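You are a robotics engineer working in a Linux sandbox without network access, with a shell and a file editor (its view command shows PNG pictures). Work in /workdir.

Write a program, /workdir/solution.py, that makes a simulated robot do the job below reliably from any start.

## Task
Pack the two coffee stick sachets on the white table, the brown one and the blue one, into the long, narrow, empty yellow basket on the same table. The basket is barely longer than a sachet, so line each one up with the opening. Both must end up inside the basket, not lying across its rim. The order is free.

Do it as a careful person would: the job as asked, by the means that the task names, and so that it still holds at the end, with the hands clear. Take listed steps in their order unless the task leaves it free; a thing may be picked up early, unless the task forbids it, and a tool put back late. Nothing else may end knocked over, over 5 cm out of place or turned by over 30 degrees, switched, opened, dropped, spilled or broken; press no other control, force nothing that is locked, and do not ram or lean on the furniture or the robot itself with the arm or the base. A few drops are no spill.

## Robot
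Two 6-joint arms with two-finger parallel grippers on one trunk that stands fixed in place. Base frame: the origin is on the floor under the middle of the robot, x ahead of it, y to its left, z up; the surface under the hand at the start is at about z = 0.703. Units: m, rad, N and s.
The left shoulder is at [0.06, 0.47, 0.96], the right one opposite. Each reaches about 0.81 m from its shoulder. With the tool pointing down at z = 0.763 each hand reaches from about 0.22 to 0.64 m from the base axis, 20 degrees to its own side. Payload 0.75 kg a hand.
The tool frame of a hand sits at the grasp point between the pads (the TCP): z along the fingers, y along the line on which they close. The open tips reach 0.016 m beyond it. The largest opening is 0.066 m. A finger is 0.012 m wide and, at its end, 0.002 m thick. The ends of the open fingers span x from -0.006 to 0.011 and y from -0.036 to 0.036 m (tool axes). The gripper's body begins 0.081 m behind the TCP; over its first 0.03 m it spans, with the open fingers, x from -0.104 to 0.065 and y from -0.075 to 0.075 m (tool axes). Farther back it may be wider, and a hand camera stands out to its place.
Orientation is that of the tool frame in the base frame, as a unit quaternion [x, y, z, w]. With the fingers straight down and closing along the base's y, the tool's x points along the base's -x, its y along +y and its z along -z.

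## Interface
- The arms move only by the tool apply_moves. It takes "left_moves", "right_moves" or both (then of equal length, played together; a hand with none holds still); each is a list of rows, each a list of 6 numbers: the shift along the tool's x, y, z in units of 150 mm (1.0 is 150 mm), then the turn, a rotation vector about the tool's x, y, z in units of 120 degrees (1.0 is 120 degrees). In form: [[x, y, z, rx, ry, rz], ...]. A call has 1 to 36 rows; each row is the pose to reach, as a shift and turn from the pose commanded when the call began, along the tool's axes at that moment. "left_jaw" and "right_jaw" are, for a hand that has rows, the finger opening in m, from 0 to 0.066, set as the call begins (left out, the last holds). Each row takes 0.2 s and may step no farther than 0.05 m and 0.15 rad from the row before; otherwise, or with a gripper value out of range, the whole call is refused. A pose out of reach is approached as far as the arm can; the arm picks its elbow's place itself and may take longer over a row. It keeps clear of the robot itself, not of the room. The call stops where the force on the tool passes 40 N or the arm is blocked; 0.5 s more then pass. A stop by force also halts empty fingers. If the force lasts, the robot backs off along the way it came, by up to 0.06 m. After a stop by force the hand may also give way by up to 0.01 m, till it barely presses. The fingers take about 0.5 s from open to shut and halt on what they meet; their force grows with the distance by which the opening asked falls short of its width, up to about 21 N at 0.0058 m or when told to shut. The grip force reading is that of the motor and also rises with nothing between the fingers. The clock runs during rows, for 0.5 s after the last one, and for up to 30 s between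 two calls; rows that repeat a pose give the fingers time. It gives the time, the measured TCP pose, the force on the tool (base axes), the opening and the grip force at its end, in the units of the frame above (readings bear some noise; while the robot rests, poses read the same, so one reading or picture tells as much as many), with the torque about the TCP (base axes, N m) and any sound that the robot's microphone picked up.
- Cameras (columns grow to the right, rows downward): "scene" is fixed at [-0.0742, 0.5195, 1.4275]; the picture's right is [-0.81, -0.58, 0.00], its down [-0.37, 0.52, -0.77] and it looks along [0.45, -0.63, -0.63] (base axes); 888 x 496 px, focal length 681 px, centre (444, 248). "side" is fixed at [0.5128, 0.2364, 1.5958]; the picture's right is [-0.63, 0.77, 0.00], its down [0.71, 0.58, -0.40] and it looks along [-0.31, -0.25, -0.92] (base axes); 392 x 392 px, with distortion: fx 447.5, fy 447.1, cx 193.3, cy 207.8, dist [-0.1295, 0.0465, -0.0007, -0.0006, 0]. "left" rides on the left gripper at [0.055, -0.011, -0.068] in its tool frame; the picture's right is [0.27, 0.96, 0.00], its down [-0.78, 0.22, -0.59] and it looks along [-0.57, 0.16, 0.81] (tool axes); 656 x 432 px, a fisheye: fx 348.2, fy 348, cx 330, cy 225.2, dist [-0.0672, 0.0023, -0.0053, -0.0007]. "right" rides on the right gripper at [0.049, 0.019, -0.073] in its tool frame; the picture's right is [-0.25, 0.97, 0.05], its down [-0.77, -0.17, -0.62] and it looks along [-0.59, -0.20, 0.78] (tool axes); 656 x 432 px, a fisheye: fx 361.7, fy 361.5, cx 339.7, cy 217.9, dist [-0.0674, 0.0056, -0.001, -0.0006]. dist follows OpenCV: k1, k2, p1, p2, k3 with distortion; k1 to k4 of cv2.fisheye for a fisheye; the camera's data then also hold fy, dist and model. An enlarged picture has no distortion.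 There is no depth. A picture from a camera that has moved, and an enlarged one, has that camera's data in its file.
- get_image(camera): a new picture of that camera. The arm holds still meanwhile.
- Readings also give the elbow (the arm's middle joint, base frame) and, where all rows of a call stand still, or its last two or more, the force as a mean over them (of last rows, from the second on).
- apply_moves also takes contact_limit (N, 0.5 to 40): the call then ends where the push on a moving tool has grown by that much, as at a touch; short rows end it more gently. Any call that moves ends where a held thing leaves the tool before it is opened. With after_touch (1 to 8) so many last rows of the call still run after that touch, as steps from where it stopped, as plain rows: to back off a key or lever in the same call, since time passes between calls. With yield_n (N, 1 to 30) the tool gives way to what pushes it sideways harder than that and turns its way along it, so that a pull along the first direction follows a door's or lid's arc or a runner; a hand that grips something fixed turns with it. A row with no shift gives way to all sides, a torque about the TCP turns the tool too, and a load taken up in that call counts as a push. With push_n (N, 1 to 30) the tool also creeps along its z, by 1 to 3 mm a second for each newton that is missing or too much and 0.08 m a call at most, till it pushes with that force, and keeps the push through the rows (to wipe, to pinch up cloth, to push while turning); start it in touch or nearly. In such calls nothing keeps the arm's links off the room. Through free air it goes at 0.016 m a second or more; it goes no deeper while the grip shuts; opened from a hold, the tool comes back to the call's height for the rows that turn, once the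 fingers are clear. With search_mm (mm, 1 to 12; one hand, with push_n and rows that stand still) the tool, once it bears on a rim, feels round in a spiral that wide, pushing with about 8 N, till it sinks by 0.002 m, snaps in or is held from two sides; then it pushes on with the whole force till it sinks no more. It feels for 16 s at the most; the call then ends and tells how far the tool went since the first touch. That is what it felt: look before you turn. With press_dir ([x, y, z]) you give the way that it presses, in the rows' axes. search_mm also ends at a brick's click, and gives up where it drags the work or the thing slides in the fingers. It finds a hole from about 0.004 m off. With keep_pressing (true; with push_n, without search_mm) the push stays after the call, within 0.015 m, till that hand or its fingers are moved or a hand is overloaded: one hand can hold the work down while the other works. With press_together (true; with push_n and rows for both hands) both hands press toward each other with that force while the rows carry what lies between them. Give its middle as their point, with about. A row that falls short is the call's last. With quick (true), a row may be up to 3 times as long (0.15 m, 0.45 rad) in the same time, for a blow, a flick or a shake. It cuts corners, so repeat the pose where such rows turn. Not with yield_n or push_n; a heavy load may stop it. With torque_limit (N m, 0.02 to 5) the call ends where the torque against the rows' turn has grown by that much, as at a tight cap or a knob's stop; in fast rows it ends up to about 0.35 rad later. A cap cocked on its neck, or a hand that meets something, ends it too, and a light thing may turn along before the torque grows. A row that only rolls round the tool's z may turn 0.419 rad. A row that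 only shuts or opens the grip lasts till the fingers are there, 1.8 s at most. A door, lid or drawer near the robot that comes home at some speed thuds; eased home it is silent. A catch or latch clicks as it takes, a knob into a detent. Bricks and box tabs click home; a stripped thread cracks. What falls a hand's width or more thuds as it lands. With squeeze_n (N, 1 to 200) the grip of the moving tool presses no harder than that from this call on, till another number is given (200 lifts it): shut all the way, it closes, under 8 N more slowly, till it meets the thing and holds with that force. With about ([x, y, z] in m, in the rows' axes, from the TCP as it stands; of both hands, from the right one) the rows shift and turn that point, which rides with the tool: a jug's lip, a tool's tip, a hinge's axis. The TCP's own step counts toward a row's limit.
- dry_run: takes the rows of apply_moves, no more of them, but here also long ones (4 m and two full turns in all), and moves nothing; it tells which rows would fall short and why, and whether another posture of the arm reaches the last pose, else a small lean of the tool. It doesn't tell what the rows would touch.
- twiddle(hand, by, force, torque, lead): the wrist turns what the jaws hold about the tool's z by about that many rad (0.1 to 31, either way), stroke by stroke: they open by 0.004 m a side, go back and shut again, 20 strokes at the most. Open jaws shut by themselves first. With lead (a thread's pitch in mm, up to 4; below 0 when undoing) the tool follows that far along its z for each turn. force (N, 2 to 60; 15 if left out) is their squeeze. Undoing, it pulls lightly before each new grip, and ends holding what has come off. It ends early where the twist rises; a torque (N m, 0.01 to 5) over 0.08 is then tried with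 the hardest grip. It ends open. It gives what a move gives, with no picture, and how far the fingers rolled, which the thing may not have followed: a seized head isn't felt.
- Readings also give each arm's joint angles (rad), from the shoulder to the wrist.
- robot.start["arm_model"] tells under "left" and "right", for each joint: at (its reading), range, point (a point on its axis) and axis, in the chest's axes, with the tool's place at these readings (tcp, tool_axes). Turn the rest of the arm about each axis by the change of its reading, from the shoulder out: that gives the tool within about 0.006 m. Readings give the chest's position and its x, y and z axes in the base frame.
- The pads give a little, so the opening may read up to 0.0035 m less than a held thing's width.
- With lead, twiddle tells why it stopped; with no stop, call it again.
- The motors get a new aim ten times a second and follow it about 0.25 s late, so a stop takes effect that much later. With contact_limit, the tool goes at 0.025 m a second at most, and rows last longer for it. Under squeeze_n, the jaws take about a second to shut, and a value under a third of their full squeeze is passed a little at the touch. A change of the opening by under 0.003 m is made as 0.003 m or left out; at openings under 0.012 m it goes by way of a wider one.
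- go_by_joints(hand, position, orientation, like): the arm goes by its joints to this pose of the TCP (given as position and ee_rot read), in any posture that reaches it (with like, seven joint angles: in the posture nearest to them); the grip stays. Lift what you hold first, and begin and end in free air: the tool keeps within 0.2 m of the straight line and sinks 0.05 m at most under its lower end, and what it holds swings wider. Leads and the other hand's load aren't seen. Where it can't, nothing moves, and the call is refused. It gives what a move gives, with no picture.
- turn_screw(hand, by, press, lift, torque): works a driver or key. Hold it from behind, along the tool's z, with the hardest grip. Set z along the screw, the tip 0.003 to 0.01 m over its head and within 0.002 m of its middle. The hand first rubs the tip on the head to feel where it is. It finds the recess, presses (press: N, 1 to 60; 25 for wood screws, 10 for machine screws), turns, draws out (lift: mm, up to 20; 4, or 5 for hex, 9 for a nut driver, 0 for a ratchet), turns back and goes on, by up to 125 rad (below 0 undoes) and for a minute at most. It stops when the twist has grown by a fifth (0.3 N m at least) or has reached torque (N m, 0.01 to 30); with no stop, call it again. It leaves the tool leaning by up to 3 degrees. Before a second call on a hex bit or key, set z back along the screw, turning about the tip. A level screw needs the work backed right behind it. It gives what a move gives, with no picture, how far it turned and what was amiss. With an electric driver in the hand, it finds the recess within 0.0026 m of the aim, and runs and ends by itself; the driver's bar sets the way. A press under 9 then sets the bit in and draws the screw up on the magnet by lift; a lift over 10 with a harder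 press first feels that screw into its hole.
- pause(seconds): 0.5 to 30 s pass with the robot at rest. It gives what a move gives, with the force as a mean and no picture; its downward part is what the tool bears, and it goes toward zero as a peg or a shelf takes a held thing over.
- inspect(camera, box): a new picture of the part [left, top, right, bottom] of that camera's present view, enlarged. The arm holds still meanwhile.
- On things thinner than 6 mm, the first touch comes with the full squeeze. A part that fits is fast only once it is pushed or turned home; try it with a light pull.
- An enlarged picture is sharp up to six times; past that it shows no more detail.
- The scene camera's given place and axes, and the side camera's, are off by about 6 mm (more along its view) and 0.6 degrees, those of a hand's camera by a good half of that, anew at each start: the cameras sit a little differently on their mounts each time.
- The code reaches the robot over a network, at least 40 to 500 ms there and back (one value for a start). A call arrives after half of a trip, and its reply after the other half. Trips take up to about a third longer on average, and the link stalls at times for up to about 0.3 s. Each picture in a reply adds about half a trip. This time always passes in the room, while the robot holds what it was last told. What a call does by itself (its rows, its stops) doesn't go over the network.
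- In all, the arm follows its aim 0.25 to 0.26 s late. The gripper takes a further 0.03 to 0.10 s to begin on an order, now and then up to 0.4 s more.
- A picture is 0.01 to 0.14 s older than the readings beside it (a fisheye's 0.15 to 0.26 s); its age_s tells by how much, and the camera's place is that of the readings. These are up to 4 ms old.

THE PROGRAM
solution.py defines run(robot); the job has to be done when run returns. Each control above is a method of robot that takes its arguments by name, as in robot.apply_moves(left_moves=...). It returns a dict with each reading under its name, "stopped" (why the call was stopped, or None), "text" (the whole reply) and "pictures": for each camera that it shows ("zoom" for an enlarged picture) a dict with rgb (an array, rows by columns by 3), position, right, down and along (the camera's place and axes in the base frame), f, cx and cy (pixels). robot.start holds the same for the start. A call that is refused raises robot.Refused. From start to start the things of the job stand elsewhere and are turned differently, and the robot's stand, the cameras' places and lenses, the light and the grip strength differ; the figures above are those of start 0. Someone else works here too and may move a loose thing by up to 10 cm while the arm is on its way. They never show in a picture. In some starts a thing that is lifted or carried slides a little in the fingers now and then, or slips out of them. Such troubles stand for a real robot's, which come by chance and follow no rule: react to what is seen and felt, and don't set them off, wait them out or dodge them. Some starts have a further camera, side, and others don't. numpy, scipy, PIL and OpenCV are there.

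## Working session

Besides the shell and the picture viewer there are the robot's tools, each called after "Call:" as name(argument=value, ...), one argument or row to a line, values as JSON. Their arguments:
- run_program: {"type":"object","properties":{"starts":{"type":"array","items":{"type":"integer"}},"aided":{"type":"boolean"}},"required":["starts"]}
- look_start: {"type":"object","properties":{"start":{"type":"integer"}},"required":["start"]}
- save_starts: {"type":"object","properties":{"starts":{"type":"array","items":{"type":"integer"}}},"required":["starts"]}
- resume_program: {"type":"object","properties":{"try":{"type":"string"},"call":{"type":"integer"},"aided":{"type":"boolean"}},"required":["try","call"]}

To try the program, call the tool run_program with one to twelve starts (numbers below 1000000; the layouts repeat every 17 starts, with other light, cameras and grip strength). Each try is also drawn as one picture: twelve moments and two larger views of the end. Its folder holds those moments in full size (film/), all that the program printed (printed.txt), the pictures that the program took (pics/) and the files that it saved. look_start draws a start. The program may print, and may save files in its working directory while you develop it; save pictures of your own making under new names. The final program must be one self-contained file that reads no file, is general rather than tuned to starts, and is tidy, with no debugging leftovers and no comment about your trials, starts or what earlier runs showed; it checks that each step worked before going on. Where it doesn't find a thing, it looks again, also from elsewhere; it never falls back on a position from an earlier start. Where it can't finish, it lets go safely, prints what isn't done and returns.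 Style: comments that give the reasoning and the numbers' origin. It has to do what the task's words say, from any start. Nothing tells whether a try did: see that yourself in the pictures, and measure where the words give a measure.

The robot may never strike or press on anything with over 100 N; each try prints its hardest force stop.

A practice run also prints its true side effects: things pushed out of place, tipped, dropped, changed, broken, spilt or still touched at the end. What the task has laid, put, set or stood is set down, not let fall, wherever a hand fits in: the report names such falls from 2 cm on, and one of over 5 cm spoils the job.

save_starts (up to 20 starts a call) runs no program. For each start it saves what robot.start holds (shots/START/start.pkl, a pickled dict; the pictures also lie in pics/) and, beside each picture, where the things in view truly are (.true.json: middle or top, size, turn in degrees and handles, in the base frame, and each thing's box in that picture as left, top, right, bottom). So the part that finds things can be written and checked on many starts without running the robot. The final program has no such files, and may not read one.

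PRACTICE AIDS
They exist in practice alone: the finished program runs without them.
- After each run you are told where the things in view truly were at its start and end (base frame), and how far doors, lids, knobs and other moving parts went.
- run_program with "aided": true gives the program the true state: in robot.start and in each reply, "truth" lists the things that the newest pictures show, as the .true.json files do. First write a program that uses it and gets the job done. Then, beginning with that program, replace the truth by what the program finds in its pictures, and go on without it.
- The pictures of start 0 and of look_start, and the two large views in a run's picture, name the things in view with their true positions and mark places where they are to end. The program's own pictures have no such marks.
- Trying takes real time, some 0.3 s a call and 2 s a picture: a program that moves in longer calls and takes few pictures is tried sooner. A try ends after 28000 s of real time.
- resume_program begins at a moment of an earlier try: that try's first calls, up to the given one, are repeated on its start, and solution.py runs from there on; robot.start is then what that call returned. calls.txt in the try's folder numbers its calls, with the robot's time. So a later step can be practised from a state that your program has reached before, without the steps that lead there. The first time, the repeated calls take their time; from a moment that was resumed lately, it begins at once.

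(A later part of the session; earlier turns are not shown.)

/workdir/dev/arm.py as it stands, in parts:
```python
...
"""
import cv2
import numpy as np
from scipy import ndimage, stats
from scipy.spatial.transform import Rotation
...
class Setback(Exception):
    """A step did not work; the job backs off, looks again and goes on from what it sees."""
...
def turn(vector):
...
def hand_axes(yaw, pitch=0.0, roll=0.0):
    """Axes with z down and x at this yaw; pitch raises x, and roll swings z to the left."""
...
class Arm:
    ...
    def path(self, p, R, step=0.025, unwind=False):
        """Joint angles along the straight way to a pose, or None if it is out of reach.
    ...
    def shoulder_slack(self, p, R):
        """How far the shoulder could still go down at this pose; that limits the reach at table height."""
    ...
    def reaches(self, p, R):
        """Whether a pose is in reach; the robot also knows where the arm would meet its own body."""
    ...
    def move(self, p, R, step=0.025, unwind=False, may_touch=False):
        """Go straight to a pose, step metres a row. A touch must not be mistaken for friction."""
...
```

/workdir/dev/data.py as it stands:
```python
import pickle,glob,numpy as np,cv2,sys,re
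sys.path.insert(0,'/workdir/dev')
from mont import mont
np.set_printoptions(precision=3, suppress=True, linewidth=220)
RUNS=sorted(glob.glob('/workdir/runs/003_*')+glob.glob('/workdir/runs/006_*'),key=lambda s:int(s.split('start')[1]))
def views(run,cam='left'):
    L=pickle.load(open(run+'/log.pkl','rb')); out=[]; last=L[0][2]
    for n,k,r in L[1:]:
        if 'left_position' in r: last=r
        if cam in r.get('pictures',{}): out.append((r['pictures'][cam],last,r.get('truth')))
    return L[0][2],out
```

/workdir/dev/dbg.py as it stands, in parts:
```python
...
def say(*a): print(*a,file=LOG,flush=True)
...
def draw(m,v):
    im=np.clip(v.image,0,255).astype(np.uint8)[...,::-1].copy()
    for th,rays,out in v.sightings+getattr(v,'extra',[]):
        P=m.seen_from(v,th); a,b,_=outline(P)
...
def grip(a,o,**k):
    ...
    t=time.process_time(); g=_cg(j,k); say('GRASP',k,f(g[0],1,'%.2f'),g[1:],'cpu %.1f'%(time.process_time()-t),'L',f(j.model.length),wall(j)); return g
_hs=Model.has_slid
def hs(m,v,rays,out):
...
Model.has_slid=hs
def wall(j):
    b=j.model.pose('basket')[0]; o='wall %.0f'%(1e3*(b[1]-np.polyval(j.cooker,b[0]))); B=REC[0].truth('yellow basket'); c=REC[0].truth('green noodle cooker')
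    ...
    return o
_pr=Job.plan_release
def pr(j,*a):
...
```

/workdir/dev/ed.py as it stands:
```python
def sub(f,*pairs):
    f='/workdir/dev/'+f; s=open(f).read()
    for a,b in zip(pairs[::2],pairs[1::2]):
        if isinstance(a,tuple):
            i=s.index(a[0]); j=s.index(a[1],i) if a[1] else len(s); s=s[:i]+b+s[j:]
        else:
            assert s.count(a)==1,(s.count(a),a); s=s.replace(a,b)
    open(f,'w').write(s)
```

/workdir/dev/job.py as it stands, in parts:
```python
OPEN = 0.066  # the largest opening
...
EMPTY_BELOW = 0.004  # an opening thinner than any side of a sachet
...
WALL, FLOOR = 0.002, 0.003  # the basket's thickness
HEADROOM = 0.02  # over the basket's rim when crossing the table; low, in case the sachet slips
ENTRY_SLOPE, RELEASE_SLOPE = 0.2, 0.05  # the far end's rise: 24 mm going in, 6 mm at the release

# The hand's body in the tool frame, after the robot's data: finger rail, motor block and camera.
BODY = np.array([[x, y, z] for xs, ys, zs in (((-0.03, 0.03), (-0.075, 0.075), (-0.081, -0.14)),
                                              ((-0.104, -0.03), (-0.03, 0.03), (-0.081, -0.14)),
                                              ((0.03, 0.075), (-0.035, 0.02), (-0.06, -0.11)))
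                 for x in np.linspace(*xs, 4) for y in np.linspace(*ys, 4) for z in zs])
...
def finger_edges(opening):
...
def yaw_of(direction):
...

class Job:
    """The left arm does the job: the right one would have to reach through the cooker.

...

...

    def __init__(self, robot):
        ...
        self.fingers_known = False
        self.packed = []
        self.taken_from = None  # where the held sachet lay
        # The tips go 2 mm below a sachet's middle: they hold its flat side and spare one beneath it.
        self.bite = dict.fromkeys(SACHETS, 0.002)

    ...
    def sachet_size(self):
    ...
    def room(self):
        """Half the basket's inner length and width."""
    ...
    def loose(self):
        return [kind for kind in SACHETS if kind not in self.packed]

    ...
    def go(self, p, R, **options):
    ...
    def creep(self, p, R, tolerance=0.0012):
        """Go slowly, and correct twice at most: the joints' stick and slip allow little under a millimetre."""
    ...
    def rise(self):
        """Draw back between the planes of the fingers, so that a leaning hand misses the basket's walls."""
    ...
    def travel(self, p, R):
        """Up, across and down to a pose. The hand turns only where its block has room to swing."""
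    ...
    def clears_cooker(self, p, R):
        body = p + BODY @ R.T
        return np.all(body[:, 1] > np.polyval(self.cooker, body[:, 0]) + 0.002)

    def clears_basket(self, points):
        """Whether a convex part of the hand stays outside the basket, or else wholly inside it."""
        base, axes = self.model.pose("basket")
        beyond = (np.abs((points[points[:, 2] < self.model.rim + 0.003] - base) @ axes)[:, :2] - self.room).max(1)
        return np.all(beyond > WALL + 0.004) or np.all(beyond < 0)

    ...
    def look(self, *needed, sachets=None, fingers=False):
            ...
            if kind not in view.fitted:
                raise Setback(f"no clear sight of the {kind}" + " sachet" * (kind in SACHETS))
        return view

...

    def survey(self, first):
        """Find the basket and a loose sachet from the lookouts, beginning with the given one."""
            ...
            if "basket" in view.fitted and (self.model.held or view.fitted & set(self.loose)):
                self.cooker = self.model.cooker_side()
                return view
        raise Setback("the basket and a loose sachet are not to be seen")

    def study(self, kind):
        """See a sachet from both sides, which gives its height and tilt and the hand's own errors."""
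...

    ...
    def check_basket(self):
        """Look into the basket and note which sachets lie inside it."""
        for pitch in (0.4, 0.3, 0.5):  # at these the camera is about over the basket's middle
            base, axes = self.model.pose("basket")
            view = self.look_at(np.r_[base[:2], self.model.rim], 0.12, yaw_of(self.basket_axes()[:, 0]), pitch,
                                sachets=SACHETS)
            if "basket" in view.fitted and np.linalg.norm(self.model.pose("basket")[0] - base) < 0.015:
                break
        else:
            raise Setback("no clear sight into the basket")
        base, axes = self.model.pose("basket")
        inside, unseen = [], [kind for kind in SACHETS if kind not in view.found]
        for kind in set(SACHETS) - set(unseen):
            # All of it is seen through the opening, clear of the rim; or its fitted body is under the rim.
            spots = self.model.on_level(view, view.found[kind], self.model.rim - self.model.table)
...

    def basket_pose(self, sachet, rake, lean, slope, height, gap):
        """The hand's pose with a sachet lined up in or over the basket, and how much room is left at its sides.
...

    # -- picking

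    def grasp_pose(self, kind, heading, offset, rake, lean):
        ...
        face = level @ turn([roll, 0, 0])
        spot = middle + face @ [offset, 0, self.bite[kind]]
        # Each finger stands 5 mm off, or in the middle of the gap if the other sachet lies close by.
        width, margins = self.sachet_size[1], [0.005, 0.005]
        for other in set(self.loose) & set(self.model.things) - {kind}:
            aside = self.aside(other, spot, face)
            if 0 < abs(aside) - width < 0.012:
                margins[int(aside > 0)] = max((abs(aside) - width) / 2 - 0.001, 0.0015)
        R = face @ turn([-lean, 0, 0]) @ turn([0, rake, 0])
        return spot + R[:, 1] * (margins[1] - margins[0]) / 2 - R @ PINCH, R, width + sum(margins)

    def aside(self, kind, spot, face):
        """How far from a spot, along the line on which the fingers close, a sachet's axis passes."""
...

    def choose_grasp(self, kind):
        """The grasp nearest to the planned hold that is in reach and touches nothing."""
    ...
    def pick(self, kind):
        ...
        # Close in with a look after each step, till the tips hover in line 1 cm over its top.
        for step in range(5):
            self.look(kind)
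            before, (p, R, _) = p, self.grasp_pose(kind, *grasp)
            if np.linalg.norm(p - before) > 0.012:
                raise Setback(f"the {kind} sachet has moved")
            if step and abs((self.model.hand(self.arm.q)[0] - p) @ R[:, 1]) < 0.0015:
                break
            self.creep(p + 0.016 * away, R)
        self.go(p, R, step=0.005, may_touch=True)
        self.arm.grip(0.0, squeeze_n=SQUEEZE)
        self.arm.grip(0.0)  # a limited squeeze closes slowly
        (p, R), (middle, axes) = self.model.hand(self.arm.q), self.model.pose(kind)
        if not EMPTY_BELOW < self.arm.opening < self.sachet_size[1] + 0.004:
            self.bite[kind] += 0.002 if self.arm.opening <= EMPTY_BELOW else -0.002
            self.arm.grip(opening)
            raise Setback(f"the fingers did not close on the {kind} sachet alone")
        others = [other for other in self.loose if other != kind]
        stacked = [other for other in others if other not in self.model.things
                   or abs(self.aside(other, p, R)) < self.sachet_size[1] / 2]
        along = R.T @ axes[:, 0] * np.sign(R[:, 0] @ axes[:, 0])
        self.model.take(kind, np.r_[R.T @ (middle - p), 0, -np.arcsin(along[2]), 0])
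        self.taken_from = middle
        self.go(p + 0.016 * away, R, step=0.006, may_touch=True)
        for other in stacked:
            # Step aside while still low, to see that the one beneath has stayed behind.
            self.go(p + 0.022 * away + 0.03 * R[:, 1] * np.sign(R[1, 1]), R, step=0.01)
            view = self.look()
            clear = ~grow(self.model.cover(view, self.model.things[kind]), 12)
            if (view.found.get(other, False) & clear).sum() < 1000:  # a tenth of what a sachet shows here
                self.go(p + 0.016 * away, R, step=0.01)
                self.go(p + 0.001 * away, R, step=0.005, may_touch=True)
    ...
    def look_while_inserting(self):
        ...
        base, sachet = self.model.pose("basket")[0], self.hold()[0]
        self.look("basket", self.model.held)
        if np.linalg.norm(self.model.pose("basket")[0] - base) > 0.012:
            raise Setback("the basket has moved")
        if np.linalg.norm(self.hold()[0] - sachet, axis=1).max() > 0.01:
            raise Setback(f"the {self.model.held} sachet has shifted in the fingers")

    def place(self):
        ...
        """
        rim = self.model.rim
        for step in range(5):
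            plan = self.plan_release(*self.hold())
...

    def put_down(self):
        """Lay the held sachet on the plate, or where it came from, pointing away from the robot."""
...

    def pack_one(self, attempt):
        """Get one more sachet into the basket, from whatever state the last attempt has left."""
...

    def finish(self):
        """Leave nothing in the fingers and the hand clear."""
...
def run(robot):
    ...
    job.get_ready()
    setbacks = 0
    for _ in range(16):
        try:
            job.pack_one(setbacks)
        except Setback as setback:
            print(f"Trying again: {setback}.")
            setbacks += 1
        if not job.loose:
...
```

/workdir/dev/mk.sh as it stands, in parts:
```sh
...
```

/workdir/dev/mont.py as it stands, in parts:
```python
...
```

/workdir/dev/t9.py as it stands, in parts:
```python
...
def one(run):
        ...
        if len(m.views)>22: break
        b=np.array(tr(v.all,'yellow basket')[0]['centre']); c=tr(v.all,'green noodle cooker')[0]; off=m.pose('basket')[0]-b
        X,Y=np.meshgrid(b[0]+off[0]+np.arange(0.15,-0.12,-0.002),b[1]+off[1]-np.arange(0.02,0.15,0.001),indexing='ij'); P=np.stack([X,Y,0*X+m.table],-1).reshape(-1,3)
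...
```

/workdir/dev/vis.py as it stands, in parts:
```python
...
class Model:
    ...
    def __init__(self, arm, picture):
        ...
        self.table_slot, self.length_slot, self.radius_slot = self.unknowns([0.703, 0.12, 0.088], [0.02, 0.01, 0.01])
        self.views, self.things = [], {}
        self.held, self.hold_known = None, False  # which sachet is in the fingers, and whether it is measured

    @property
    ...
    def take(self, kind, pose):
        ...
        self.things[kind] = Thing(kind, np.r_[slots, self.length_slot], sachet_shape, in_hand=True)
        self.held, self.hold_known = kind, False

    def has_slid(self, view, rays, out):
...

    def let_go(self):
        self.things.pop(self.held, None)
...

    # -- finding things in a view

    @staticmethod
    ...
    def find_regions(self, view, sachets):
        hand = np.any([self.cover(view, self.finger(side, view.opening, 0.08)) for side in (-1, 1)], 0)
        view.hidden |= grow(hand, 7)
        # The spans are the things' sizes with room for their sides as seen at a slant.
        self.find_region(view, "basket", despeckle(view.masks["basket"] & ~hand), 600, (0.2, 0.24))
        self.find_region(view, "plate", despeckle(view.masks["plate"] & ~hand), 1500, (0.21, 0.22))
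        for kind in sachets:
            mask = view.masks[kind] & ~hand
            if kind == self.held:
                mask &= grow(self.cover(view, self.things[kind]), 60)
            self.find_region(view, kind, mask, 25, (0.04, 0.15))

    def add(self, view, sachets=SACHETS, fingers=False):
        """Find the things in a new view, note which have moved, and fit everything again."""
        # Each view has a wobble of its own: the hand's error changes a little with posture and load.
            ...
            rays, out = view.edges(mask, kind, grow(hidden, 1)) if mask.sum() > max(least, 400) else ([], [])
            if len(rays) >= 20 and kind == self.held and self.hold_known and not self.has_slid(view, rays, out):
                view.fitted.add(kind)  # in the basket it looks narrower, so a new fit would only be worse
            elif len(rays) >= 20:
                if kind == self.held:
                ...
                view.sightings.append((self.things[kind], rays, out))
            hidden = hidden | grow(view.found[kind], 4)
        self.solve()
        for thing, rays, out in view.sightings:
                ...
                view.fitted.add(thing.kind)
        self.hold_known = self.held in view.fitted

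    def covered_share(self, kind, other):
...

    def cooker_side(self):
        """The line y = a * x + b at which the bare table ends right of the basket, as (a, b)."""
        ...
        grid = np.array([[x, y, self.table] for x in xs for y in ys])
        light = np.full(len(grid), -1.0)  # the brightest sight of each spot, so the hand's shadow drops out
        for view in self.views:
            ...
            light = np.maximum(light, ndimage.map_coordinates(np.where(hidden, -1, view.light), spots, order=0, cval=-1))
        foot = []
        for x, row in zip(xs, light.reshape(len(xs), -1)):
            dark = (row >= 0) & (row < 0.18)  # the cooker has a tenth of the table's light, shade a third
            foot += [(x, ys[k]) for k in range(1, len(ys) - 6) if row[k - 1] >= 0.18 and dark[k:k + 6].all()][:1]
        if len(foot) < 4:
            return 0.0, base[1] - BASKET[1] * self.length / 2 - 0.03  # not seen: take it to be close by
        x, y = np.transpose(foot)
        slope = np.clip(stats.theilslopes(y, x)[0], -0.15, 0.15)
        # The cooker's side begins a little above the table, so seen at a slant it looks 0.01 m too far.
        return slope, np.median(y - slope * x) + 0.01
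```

View /workdir/pics/m.png

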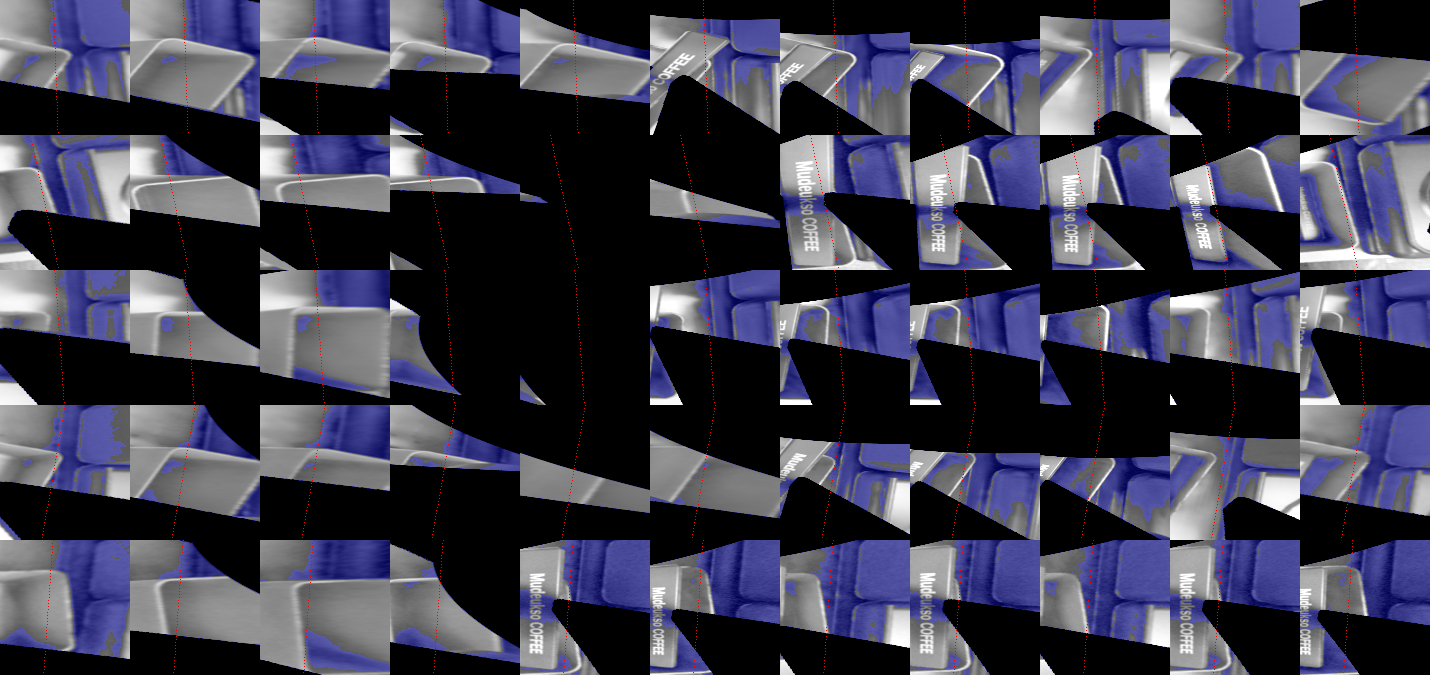

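```bash
cd /workdir && python - <<'E'
import sys; sys.path.insert(0,'dev')
from ed import sub
sub('vis.py',
'''        self.views, self.things = [], {}
        self.held, self.hold_known = None, False  # which sachet is in the fingers, and whether it is measured
''','''        self.views, self.things, self.held = [], {}, None
''',
('''        self.held, self.hold_known = kind, False
''','''    def let_go'''),'''        self.held = kind

''',
'''    # -- finding things in a view
''','''    def loosen_basket(self):
        """Allow for a nudge too small to count as a move; the basket is light."""
        slots = self.things["basket"].slots
        pose = self.unknowns(self.values[slots[:3]], [0.003, 0.003, 0.03])
        self.things["basket"] = Thing("basket", np.r_[pose, slots[3:]], basket_shape)

    def rides_on(self, view, rays, out):
        """Whether the held sachet, down at the basket, still shows within its outline, give or take 1 mm (4 px).

        It is dim there and its bevels mirror the walls, so it looks narrower and a new fit would be worse.
        """
        thing = self.things[self.held]
        strays = (self.misses(view, thing, rays, out)[0] > 4).sum() if len(rays) else 0
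        p, R = self.hand(view.q)
        return ((p + self.corners(thing) @ R.T)[:, 2].min() < self.rim and strays <= 8
                and view.found[self.held][self.cover(view, thing)].mean() > 0.25)

    # -- finding things in a view
''',
('''        view.hidden |= grow(hand, 7)
''','''    def add('''),'''        view.hidden |= grow(hand, 7)
        if self.held:
            seat = self.cover(view, self.things[self.held])
            self.find_region(view, self.held, view.masks[self.held] & grow(seat, 60) & ~hand, 25, (0.04, 0.15))
            hand |= seat
        # The spans are the things' sizes with room for their sides as seen at a slant.
        self.find_region(view, "basket", despeckle(view.masks["basket"] & ~hand), 600, (0.2, 0.24))
        self.find_region(view, "plate", despeckle(view.masks["plate"] & ~hand), 1500, (0.21, 0.22))
        for kind in set(sachets) - {self.held}:
            self.find_region(view, kind, view.masks[kind] & ~hand, 25, (0.04, 0.15))

''',
'''            if len(rays) >= 20 and kind == self.held and self.hold_known and not self.has_slid(view, rays, out):
                view.fitted.add(kind)  # in the basket it looks narrower, so a new fit would only be worse
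''','''            if kind == self.held and self.rides_on(view, rays, out):
                view.fitted.add(kind)
''',
'''            hidden = hidden | grow(view.found[kind], 4)
''','''            hidden = hidden | grow(view.found[kind] | (kind == self.held and self.cover(view, self.things[kind])), 4)
''',
'''        self.hold_known = self.held in view.fitted
''','''        view.sightings = [sighting for sighting in view.sightings if sighting[0].kind in view.fitted]
''',
('''        light = np.full(len(grid), -1.0)''',None),'''        foot = []
        for view in self.views:
            if view.opening < 0.05 or "basket" not in view.fitted:  # a sachet in the hand would be in the way
                continue
            place, axes = self.camera(view)
            light = np.where(view.hidden | grow(filled(view.found["basket"]), 4), np.nan, view.light)
            light = ndimage.map_coordinates(light, view.pixels((grid - place) @ axes).T[::-1], order=0, cval=np.nan)
            for x, row in zip(xs, light.reshape(len(xs), -1)):
                # The cooker has a tenth of the table's light and a sharp edge; shade has a third and a soft one.
                k = np.argmax(row < 0.15)
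                if k >= 4 and row[k - 4] > 0.27:
                    foot.append((x, ys[k]))
        if len(foot) < 4:
            return 0.0, base[1] - BASKET[1] * self.length / 2 - 0.025  # not seen: take it to be close by
        x, y = np.transpose(foot)
        slope = np.clip(stats.theilslopes(y, x)[0], -0.15, 0.15) if np.ptp(x) > 0.05 else 0.0
        # The cooker's side begins a little above the table, so seen at a slant it looks 5 mm too far.
        return slope, np.median(y - slope * x) + 0.005
''')
E
cd dev; cat > t10.py <<'E'
from rp import *
from multiprocessing import Pool
def err(m,T):
    b=np.array(tr(T,'yellow basket')[0]['centre']); c=tr(T,'green noodle cooker')[0]; B=m.pose('basket')[0]; l=m.cooker_side()
    return '%+.0f/%+.2f'%(1e3*(B[1]-np.polyval(l,B[0])-(b[1]-c['centre'][1]-c['size'][0]/2-(b[0]-c['centre'][0])*np.radians(c['yaw']+90))),l[0]-np.radians(c['yaw']+90))
def one(run):
    if run[0]=='/':
        o=[]
        for order in((0,),(0,6),(0,6,3,4,1,2)): m=build(run,order); o.append(err(m,m.views[-1].T+m.views[min(1,len(order)-1)].T+m.st['truth']))
        return run[-12:]+' '+' '.join(o)
    o=[]
    for m,v in replay(run):
        if len(m.views)>22: break
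        if len(m.views)%4==1: o.append(err(m,v.all))
    return run+' '+' '.join(o)
with Pool(2) as P: print('\n'.join(P.map(one,sys.argv[1:]+RUNS,1)))
E
export OMP_NUM_THREADS=1 OPENBLAS_NUM_THREADS=1; time python t10.py 010_start0 010_start1 010_start5 010_start11 009_start8
```

```text
010_start0 -15/-0.02 +20/+0.13 +19/+0.13 +3/+0.02 +4/+0.05 +3/+0.04
010_start1 -2/-0.10 -13/-0.10 -8/-0.04 -2/-0.10 -12/-0.10 -12/-0.10
010_start5 -20/-0.03 -20/-0.03 +12/+0.12 +13/+0.12 +11/+0.12 +8/+0.12
010_start11 -12/+0.09 -11/+0.09 -11/+0.09 +2/-0.00 +3/-0.01 +2/-0.00
009_start8 -4/+0.03 -5/+0.03 -5/+0.03 -5/+0.03 +5/-0.03 +5/-0.03
s/003_start0 -15/-0.02 +5/+0.05 +5/+0.02
s/003_start6 -5/-0.05 -5/-0.05 -9/-0.05
/003_start11 -20/+0.09 -6/+0.01 -4/-0.05
/006_start19 -15/+0.09 -7/+0.09 -3/+0.09
/006_start20 +3/+0.07 +67/-0.08 +69/-0.08
/006_start21 +35/-0.15 +13/+0.01 +7/+0.03
/006_start22 -20/-0.03 -21/-0.03 +2/+0.05
/006_start24 +3/+0.05 +1/+0.05 +1/+0.05
/006_start25 -4/+0.03 -9/+0.03 -3/+0.03
/006_start26 -11/-0.12 +22/-0.12 +12/-0.04
/006_start29 -21/+0.03 -23/+0.03 -1/-0.07
/006_start30 -35/-0.10 +10/-0.10 +64/+0.05
/006_start31 -15/+0.00 -3/+0.00 -15/+0.00
/006_start32 -8/+0.00 -51/+0.00 +58/+0.00
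/006_start33 -6/-0.10 -7/-0.10 +16/+0.05
real	0m36.557s
user	1m11.106s
sys	0m0.501s
```

```bash
cd /workdir/dev && cat > t9.py <<'E'
from rp import *
from multiprocessing import Pool
def rect(m,v,T):
    b=np.array(tr(T,'yellow basket')[0]['centre']); c=tr(T,'green noodle cooker')[0]; off=m.pose('basket')[0]-b
    X,Y=np.meshgrid(b[0]+off[0]+np.arange(0.15,-0.14,-0.002),b[1]+off[1]-np.arange(0.03,0.2,0.001),indexing='ij'); P=np.stack([X,Y,0*X+m.table],-1).reshape(-1,3)
    pl,ax=m.camera(v); hid=v.hidden|G.grow(G.filled(v.found.get('basket',0*v.hidden)),4)
    l=G.ndimage.map_coordinates(np.where(hid,np.nan,v.light),v.pixels((P-pl)@ax).T[::-1],order=1,cval=np.nan).reshape(X.shape)
    ww=c['centre'][1]+c['size'][0]/2+(X[:,0]-off[0]-c['centre'][0])*np.radians(c['yaw']+90)
    return l,(b[1]-ww)*1000-30,pl-m.pose('basket')[0]
def one(run):
    o=[]
    if run[0]=='/':
        for order in((0,),(0,6),(0,6,1),(0,6,1,2)): m=build(run,order); o.append(rect(m,m.views[-1],m.views[-1].T+m.st['truth']))
    else:
        for m,v in replay(run):
            if len(o)==4: break
            if len(m.views) in(1,4,5) or len(m.views)>6 and v.opening>0.05: o.append(rect(m,v,v.all))
        o=[o[i] for i in(0,3,1,2)]
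    return run.split('/')[-1],o
with Pool(2) as P: pickle.dump(P.map(one,sys.argv[1:]+RUNS,1),open('/tmp/rect.pkl','wb'))
E
export OMP_NUM_THREADS=1 OPENBLAS_NUM_THREADS=1; python t9.py 010_start0 010_start1 010_start5 010_start11 009_start8
cat > t11.py <<'E'
from data import *
ims=[]
for n,o in pickle.load(open('/tmp/rect.pkl','rb')):
    r=[]
    for l,w,cam in o[:2]:
        l=l[:,:130]; im=cv2.cvtColor(np.clip(255*np.nan_to_num(l)**0.5,0,255).astype(np.uint8),8); im[np.isnan(l)]=(90,40,0); im[np.arange(0,len(w),4),np.clip(w[::4],0,129).astype(int)]=(0,0,255); r.append(im)
    r=np.hstack(r); cv2.putText(r,n[9:],(2,140),0,.5,(0,255,255)); ims.append(r)
mont(ims,'/workdir/pics/m.png',4,390,218)
E
python t11.py
```

```text
(no output)
```

View /workdir/pics/m.png

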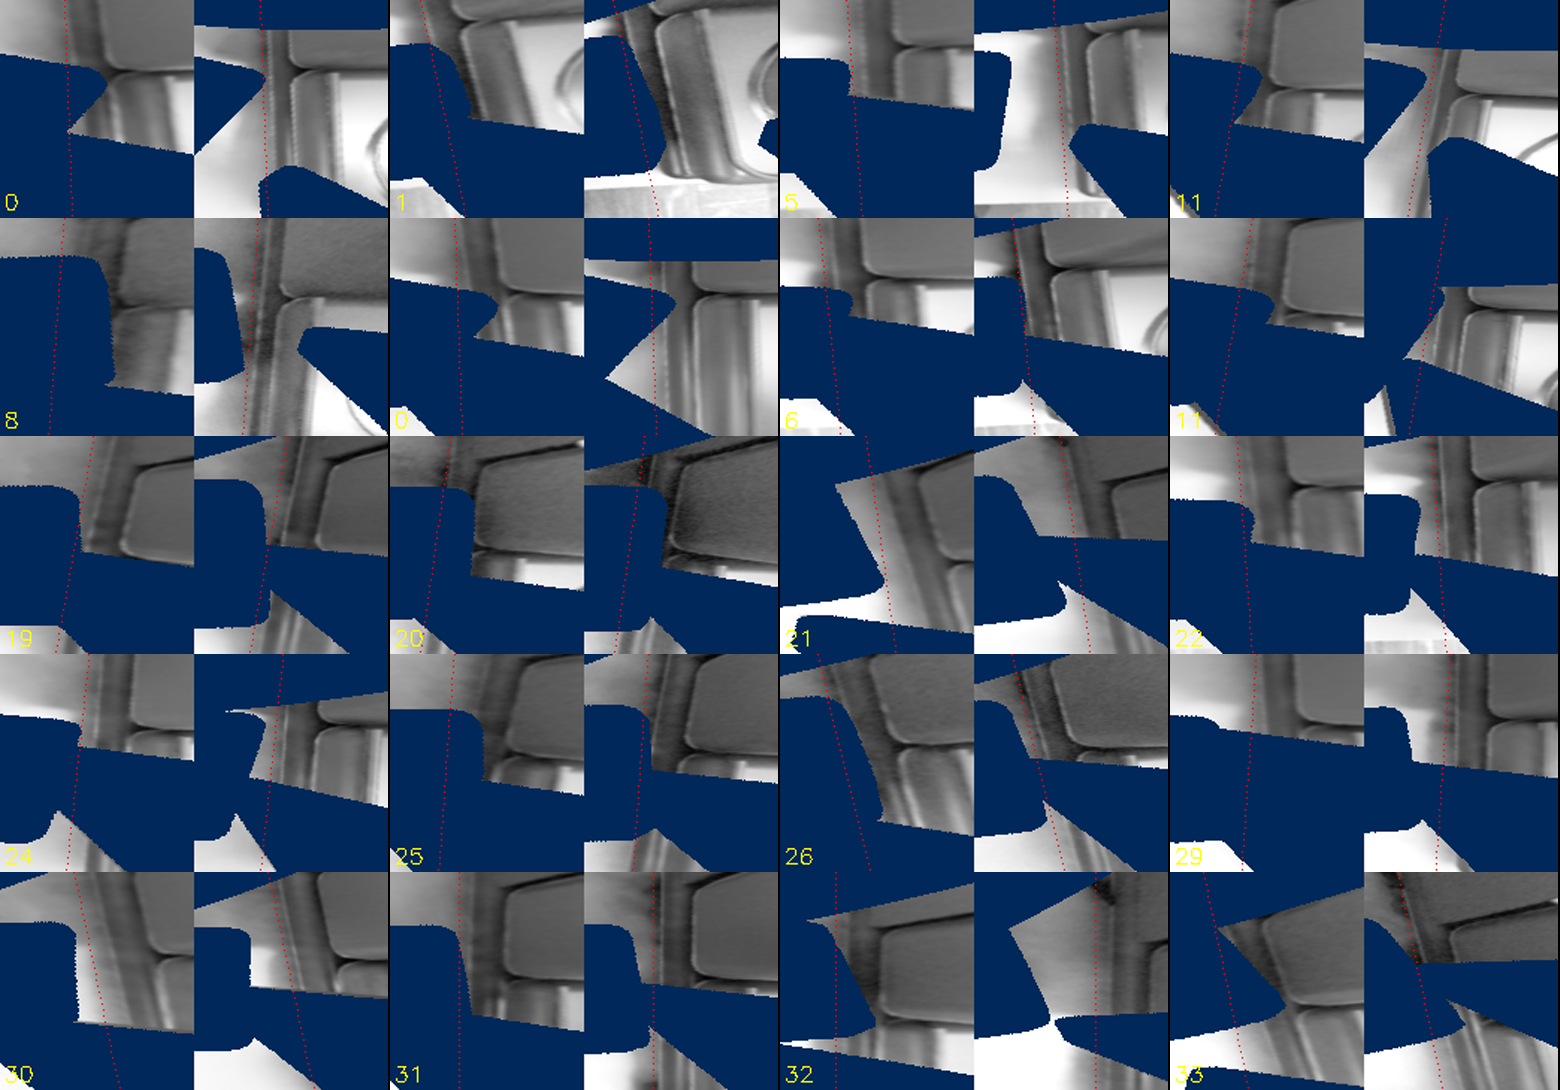

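```bash
cd /workdir/dev && cat > t12.py <<'E'
from data import *
from scipy import ndimage
import warnings; warnings.simplefilter('ignore')
R=[]
for n,o in pickle.load(open('/tmp/rect.pkl','rb')):
    l,w,cam=o[1]; xs=np.arange(0.15,-0.14,-0.002)*1000; best=[]
    for a in np.arange(-0.14,0.15,0.02):
        J=np.arange(170)[None]-a*xs[:,None]; I=np.arange(len(xs))[:,None]+0*J
        g=np.log(0.02+ndimage.map_coordinates(l,[I,J],order=1,cval=np.nan))[:110]
        d=np.nansum(np.diff(g[:,::2]),0); best.append(((d**2).sum(),a,np.nanmedian(g,0)))
    _,a,p=max(best,key=lambda b:b[0]); d=np.nanpercentile(p,10)
    e=[np.argmax(p<d+k)-w[75] for k in(0,.2,.4,.6)]; R.append(e+[a+(w[0]-w[50])/100])
    print(n,np.round(R[-1],2),np.round(cam,2),np.round(np.exp(d)-.02,2))
print(np.median(R,0),np.std(R,0))
E
python t12.py
```

```text
010_start0 [ 6.92  0.92 -2.08 -5.08  0.  ] [0.01 0.01 0.26] 0.17
010_start1 [ 0.6  -0.4  -1.4  -3.4   0.02] [-0.01  0.05  0.26] 0.11
010_start5 [ 8.61  7.61 -0.39 -2.39  0.01] [-0.01  0.01  0.26] 0.13
010_start11 [ -0.47  -3.47  -6.47 -41.47  -0.01] [ 0.02 -0.    0.28] 0.18
009_start8 [ -2.74  -4.74  -8.74 -15.74  -0.03] [-0.05  0.01  0.26] 0.12
003_start0 [ 9.94  9.94  4.94  1.94 -0.02] [0.04 0.03 0.23] 0.15
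003_start6 [-1.76 -2.76 -4.76 -6.76  0.03] [0.03 0.04 0.23] 0.09
003_start11 [ 9.79  8.79  3.79 -0.21  0.03] [0.03 0.03 0.24] 0.14
006_start19 [ 2.17  0.17 -1.83 -6.83 -0.01] [0.02 0.04 0.23] 0.07
006_start20 [ -5.44  -7.44 -16.44 -28.44  -0.03] [0.03 0.06 0.23] 0.04
006_start21 [10.77  9.77  4.77  0.77  0.05] [0.02 0.05 0.24] 0.08
006_start22 [ 0.79 -0.21 -3.21 -6.21 -0.01] [0.02 0.04 0.23] 0.09
006_start24 [ 8.93  7.93  2.93 -0.07 -0.01] [0.03 0.04 0.23] 0.11
006_start25 [-0.78 -1.78 -3.78 -5.78 -0.07] [0.03 0.05 0.23] 0.06
006_start26 [  3.5    2.5    1.5  -10.5    0.02] [0.02 0.04 0.24] 0.07
006_start29 [11.13  4.13  1.13 -1.87  0.03] [0.02 0.04 0.23] 0.09
006_start30 [ 6.45  5.45 -1.55 -4.55 -0.02] [0.02 0.06 0.22] 0.11
006_start31 [ 3.  1.  0. -3.  0.] [0.02 0.04 0.23] 0.06
006_start32 [11.    3.    0.   -4.   -0.02] [-0.02  0.06  0.24] 0.08
006_start33 [ -3.22  -4.22  -5.22 -10.22   0.04] [0.01 0.06 0.24] 0.07
[ 3.251  0.959 -1.477 -4.816 -0.004] [ 5.309  5.047  4.905 10.171  0.027]
```

```bash
cd /workdir && python - <<'E'
import sys; sys.path.insert(0,'dev')
from ed import sub
sub('arm.py','from scipy import ndimage, stats','from scipy import ndimage')
sub('vis.py',('    def cooker_side',None),'''    def cooker_side(self, view):
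        """The line y = a * x + b of the cooker's side, as (a, b), from a view from over the basket."""
        base, (place, axes) = self.pose("basket")[0], self.camera(view)
        light = np.where(view.hidden | grow(filled(view.found["basket"]), 4), np.nan, np.log(view.light + 0.02))
        y, x = np.meshgrid(-np.arange(0.044, 0.2, 0.002), np.arange(-0.07, 0.15, 0.002))

        def strip(slope):  # the table right of the basket, sheared so that lines of this slope run down it
            points = base + np.stack([x, y + slope * x, 0 * x], -1).reshape(-1, 3)
            spots = view.pixels((points - place) @ axes).T[::-1]
            return np.ma.masked_invalid(ndimage.map_coordinates(light, spots, order=1, cval=np.nan).reshape(x.shape))

        # The cooker's edges add up best along their own direction.
        slope = max(np.arange(-0.14, 0.15, 0.02), key=lambda a: (np.diff(strip(a)).filled(0).sum(0) ** 2).sum())
        # It begins where the light is within a fifth of its darkest, and under a quarter of the table's.
        profile = np.ma.median(strip(slope), axis=0).filled(0)
        dark = np.r_[profile[:-1] < min(np.percentile(profile, 10) + 0.2, np.log(0.27)), True]
        return slope, base[1] + y[0, np.argmax(dark)] - slope * base[0]
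''')
sub('job.py',
('ENTRY_SLOPE, RELEASE','\n\n# The hand'),'NEAR_GAP = 0.0035  # between a sachet and the near wall: a good half of the spare length',
('    def survey(','    def study('),'''    def survey(self, kinds):
        """Find one of these things from the lookouts; after a setback another lookout comes first."""
        for place in np.roll(self.LOOKOUTS, -self.setbacks, axis=0):
            if self.model.views:
                self.travel(place, hand_axes(0, 0.4))
            else:
                self.arm.move(place, hand_axes(0, 0.4))
            view = self.look()
            if view.fitted & set(kinds):
                return max(view.fitted & set(kinds), key=lambda kind: view.found[kind].sum())
        raise Setback("no sight of the " + " or the ".join(map(name_of, kinds)))

''',
'''                raise Setback(f"no clear sight of the {kind}" + " sachet" * (kind in SACHETS))''','''                raise Setback(f"no clear sight of the {name_of(kind)}")''',
'''class Job:
''','''def name_of(kind):
    return kind + " sachet" if kind in SACHETS else kind


class Job:
''',
'''        self.cooker = self.model.cooker_side()
        return [kind''','''        return [kind''',
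'''        self.packed = []
''','''        self.packed = []
        self.setbacks = 0
''',
'''        body = p + BODY @ R.T
        return np.all(body[:, 1] > np.polyval(self.cooker, body[:, 0]) + 0.002)
''','''        # Till the cooker has been seen, it is taken to stand 2 cm from the basket's side.
        side = self.cooker or (0.0, self.model.pose("basket")[0][1] - self.room[1] - 0.02)
        body = p + BODY @ R.T
        return np.all(body[:, 1] > np.polyval(side, body[:, 0]) + 0.002)
''',
('        for pitch in (0.4, 0.3, 0.5):','        base, axes = self.model.pose("basket")\n        inside'),'''        for pitch in (0.4, 0.3, 0.5):  # at these the camera is about over the basket's middle
            if not self.model.views or "basket" not in self.model.views[-1].fitted:
                self.survey(["basket"])
            base = self.model.pose("basket")[0]
            view = self.look_at(np.r_[base[:2], self.model.rim], 0.12, yaw_of(self.basket_axes()[:, 0]), pitch,
                                sachets=SACHETS)
            if "basket" in view.fitted and np.linalg.norm(self.model.pose("basket")[0][:2] - base[:2]) < 0.02:
                break
        else:
            raise Setback("no clear sight into the basket")
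        self.cooker = self.model.cooker_side(view)
''',
('    def basket_pose(','    # -- picking'),'''    def basket_pose(self, hold, lean, slope, height, gap=NEAR_GAP):
        """The hand's pose with a sachet lined up in or over the basket, and the room that the fingers have left.

        hold are the sachet's corners in the tool frame and the hand's rake against it. The hand leans
        to the left by lean, the far end rises by slope, the lowest corner is at height, and the near
        end is gap from the near wall.
        """
        base, axes = self.model.pose("basket")[0], self.basket_axes()
        R = hand_axes(0, slope, -lean) @ turn([0, hold[1], 0])
        sachet, fingers = hold[0] @ R.T, finger_edges(self.sachet_size[1] + 0.005) @ R.T
        x, z = gap - self.room[0] - sachet[:, 0].min(), height - sachet[:, 2].min()
        fingers = fingers[fingers[:, 2] + z < self.model.rim]
        # The wedge of the fingers must fit where it is under the rim. The sachet keeps 6 mm
        # more, as the rounded corners would shorten its room.
        sides = np.r_[fingers[:, 1], sachet[:, 1] - 0.006, sachet[:, 1] + 0.006]
        spare = min(self.room[1] - np.ptp(sides) / 2, self.room[0] + x + fingers[:, 0].min(initial=0) - 0.002)
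        return base + axes @ [x, -(sides.min() + sides.max()) / 2, z - base[2]], axes @ R, spare

    def fits(self, hold, lean, slope, height):
        """Whether the basket's walls, the cooker and the shoulder's range allow this pose."""
        p, R, spare = self.basket_pose(hold, lean, slope, height)
        true_p, true_R = self.model.hand(self.arm.q)
        return (spare > 0.0015 and self.clears_cooker(p, R)
                and self.arm.shoulder_slack(p + self.arm.p - true_p, R @ true_R.T @ self.arm.R) > 0)

    def heights_inside(self, hold, lean, slope):
        """The heights, 2 mm apart, at which a sachet is above what lies in the basket and wholly under the rim."""
        extent = np.ptp(hold[0] @ (hand_axes(0, slope, -lean) @ turn([0, hold[1], 0]))[2])
        rest = self.model.table + FLOOR + len(self.packed) * self.sachet_size[2]
        return np.arange(rest + 0.001, self.model.rim - 0.002 - extent, 0.002)

    def releases(self, hold):
        """The ways to let go, as (fall, lean, slope, height), the gentlest first.

        Leaning takes the finger rail off the cooker, and like sloping it lengthens the reach,
        but the fingers then fit less deep. The fall is reckoned a third up the sachet.
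        """
        ways = []
        for lean, slope in product(np.arange(0, 0.61, 0.05), (0.05, 0.15, 0.25)):
            heights = self.heights_inside(hold, lean, slope)[:-1]
            lowest = bisect(heights, False, key=lambda height: self.fits(hold, lean, slope, height))
            if lowest < len(heights):
                fall = heights[lowest] + self.sachet_size[0] * slope / 3 + self.sachet_size[1] * lean / 2
                ways.append((fall, lean, slope, heights[lowest]))
        return sorted(ways)

    def plan_hold(self):
        """Where along the sachet and at what rake to hold it, so that it gets low in the basket."""
        options = []
        # A hold toward the far end shows that end; one toward the near end gains reach.
        for offset, rake in product((0.015, 0.0, -0.015), (0.0, 0.15, 0.3)):
            sachet = PINCH + (SACHET_POINTS * self.model.length - [offset, 0, 0.004]) @ turn([0, rake, 0])
            for fall, *_ in self.releases((sachet, rake))[:1]:
                # The first choices give way only to a gain of some millimetres.
                options.append((fall + 0.01 * rake - 0.2 * offset, offset, rake))
        if not options:
            raise Setback("the basket is out of the arm's reach")
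        return min(options)[1:]

    def plan_insertion(self):
        """The held sachet's way, as arguments of basket_pose: over the rim, near end in, (far end in,) release.

        The steeper it goes in, the shorter it is: at 0.35 rad the far end has 10 mm of room instead of 3.
        """
        hold, rim = self.hold(), self.model.rim

        def in_reach(*stage):
            p, R, _ = self.basket_pose(hold, *stage)
            return self.clears_cooker(p, R) and self.arm.reaches(*self.model.reading_for(p, R))

        for _, lean, last_slope, last_height in self.releases(hold):
            if not in_reach(lean, last_slope, last_height):
                continue
            for entry in (0.35, 0.28, 0.2):
                # 25 mm forward, the camera sees the far wall too.
                way = [(lean, entry, rim + HEADROOM, 0.025), (lean, entry, rim - 0.012 - 0.01 * lean)]
                if all(in_reach(*stage) for stage in way):
                    under_rim = [(lean, slope, height) for slope in np.arange(entry, last_slope + 0.01, -0.05)
                                 for height in self.heights_inside(hold, lean, slope)[-1:] + 0.003]
                    way += islice((stage for stage in under_rim if self.fits(hold, *stage) and in_reach(*stage)), 1)
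                    return way + [(lean, last_slope, last_height)]
        self.put_down()
        raise Setback("held like this, the sachet can't be got into the basket")

''',
'''        self.look("basket", self.model.held)
        if np.linalg.norm(self.model.pose("basket")[0] - base) > 0.012:
            raise Setback("the basket has moved")
        if np.linalg.norm(self.hold()[0] - sachet, axis=1).max() > 0.01:
''','''        self.model.loosen_basket()
        self.look("basket", self.model.held)
        if np.linalg.norm(self.model.pose("basket")[0] - base) > 0.012:
            raise Setback("the basket has moved")
        if np.linalg.norm(self.hold()[0] - sachet, axis=1).max() > 0.015:
''',
('        rim = self.model.rim\n        for step in range(5):','    def put_down'),'''        for step in range(5):
            over, entered, *lowering = self.plan_insertion()
            p, R, _ = self.basket_pose(self.hold(), *over)
            settled = step and np.linalg.norm(self.model.hand(self.arm.q)[0] - p) < 0.012
            self.travel(p, R)
            if settled:
                break
            self.look("basket", self.model.held)
        else:
            raise Setback("the basket does not stay in place")
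        for _ in range(4):
            self.creep(*self.basket_pose(self.hold(), *entered)[:2], tolerance=0.002)
            self.look_while_inserting()
            miss = (self.model.hand(self.arm.q)[0] - self.basket_pose(self.hold(), *entered)[0]) @ self.basket_axes()
            if abs(miss[0]) < 0.002 and abs(miss[1]) < 0.003:
                break
        for stage in lowering:
            self.go(*self.basket_pose(self.hold(), *stage)[:2], step=0.005, may_touch=True)
        # Had an end caught on the rim, the sachet would have swung in the fingers or held the hand up.
        self.model.loosen_basket()
        self.look(self.model.held)
        p, R = self.model.hand(self.arm.q)
        corners = (p + self.hold()[0] @ R.T - self.model.pose("basket")[0]) @ self.basket_axes()
        if np.any(np.abs(corners).max(0) > np.r_[self.room, self.model.rim - self.model.table] + 0.004):
            raise Setback(f"the {self.model.held} sachet did not go all the way in")
        self.release(self.sachet_size[1] + 0.005)
        self.rise()
        self.model.loosen_basket()

''',
('    def pack_one(','    def finish'),'''    def pack_one(self):
        """Get one more sachet into the basket, from whatever state the last attempt has left."""
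        if self.model.held and self.arm.opening < EMPTY_BELOW:
            self.model.let_go()
        if self.model.views:
            self.rise()
        if self.model.held:
            base = self.model.pose("basket")[0]
            if "basket" not in self.look_at(np.r_[base[:2] + [0, 0.03], self.model.rim], 0.1, pitch=0.3).fitted:
                self.survey(["basket"])
        else:
            self.arm.grip(OPEN)
            self.check_basket()
            if not self.loose:
                return
            seen = self.study(self.survey(self.loose))
            if not seen:
                raise Setback("the sachet is not where it was seen")
            self.pick(self.uppermost(seen))
        self.place()

''',
'''    setbacks = 0
    for''','''    for''','job.pack_one(setbacks)','job.pack_one()','            setbacks += 1','            job.setbacks += 1',
('        spot = middle + face @ [offset, 0, self.bite[kind]]','        R = face @'),'''        spot = middle + face @ [offset, 0, self.bite[kind]]
        # Each finger stands 5 mm off, or in the middle of the gap if the other sachet lies close by.
        width, margins = self.sachet_size[1], [0.005, 0.005]
        aside = self.other_aside(kind, spot, face)
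        if 0 < abs(aside) - width < 0.012:
            margins[int(aside > 0)] = max((abs(aside) - width) / 2 - 0.001, 0.0015)
        elif abs(aside) > 2 * width:  # with nothing beneath, a deeper bite is safer against slipping
            spot = spot + face[:, 2] * np.clip(spot[2] - self.model.table - 0.008, 0, 0.003)
''',
('    def aside(','    def choose_grasp'),'''    def other_aside(self, kind, spot, face):
        """How far from a spot the other loose sachet passes, with the sign of its side. Unseen, it may be beneath."""
        for other in set(self.loose) - {kind}:
            if not any(other in view.fitted for view in self.model.views[-5:]):
                return 0.0
            middle, axes = self.model.pose(other)
            half = self.sachet_size[0] / 2
            nearest = (middle + axes[:, 0] * np.clip((spot - middle) @ axes[:, 0], -half, half) - spot) @ face
            return np.copysign(np.hypot(*nearest[:2]), nearest[1])
        return np.inf

''',
'''        others = [other for other in self.loose if other != kind]
        stacked = [other for other in others if other not in self.model.things
                   or abs(self.aside(other, p, R)) < self.sachet_size[1] / 2]
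''','''        stacked = set(self.loose) - {kind} if abs(self.other_aside(kind, p, R)) < self.sachet_size[1] / 2 else []
''')
sub('arm.py','import cv2\n','from bisect import bisect\nfrom itertools import islice, product\n\nimport cv2\n')
sub('dbg.py',('_hs=Model.has_slid','def wall'),'''_hs=Model.rides_on
def hs(m,v,rays,out):
    r=_hs(m,v,rays,out); v.note=' R%d/%.1f'%(len(rays),v.found[m.held][m.cover(v,m.things[m.held])].mean()) if r else ''; return r
Model.rides_on=hs
DEPTH=[0]
def hook(n):
    o=getattr(Model,n)
    def h(m,*a):
        if not DEPTH[0]: DBG.append((n,len(REC[0].log)-1,(a[0].q,a[0].opening)+a[1:] if n=='add' else a))
        DEPTH[0]+=1
        try: return o(m,*a)
        finally: DEPTH[0]-=1
    setattr(Model,n,h)
for n in('add','take','let_go','loosen_basket'): hook(n)
_add=Model.add
_solve=Model.solve
def solve(m): _solve(m); m.views[-1].every=list(m.views[-1].sightings)
Model.solve=solve
''',
"v.sightings+getattr(v,'extra',[])","v.every",
('_pr=Job.plan_release','def cb'),'''_pr=Job.plan_insertion
def pr(j):
    t=time.process_time(); r=_pr(j); say('   plan lean %.2f'%r[0][0],' '.join('%.2f@%.0f'%(s[1],1e3*(s[2]-j.model.table)) for s in r[1:]),wall(j),'cpu %.1f'%(time.process_time()-t))
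    return r
Job.plan_insertion=pr
''')
E
python --version; sh dev/mk.sh
```

```text
Python 3.13.15
```

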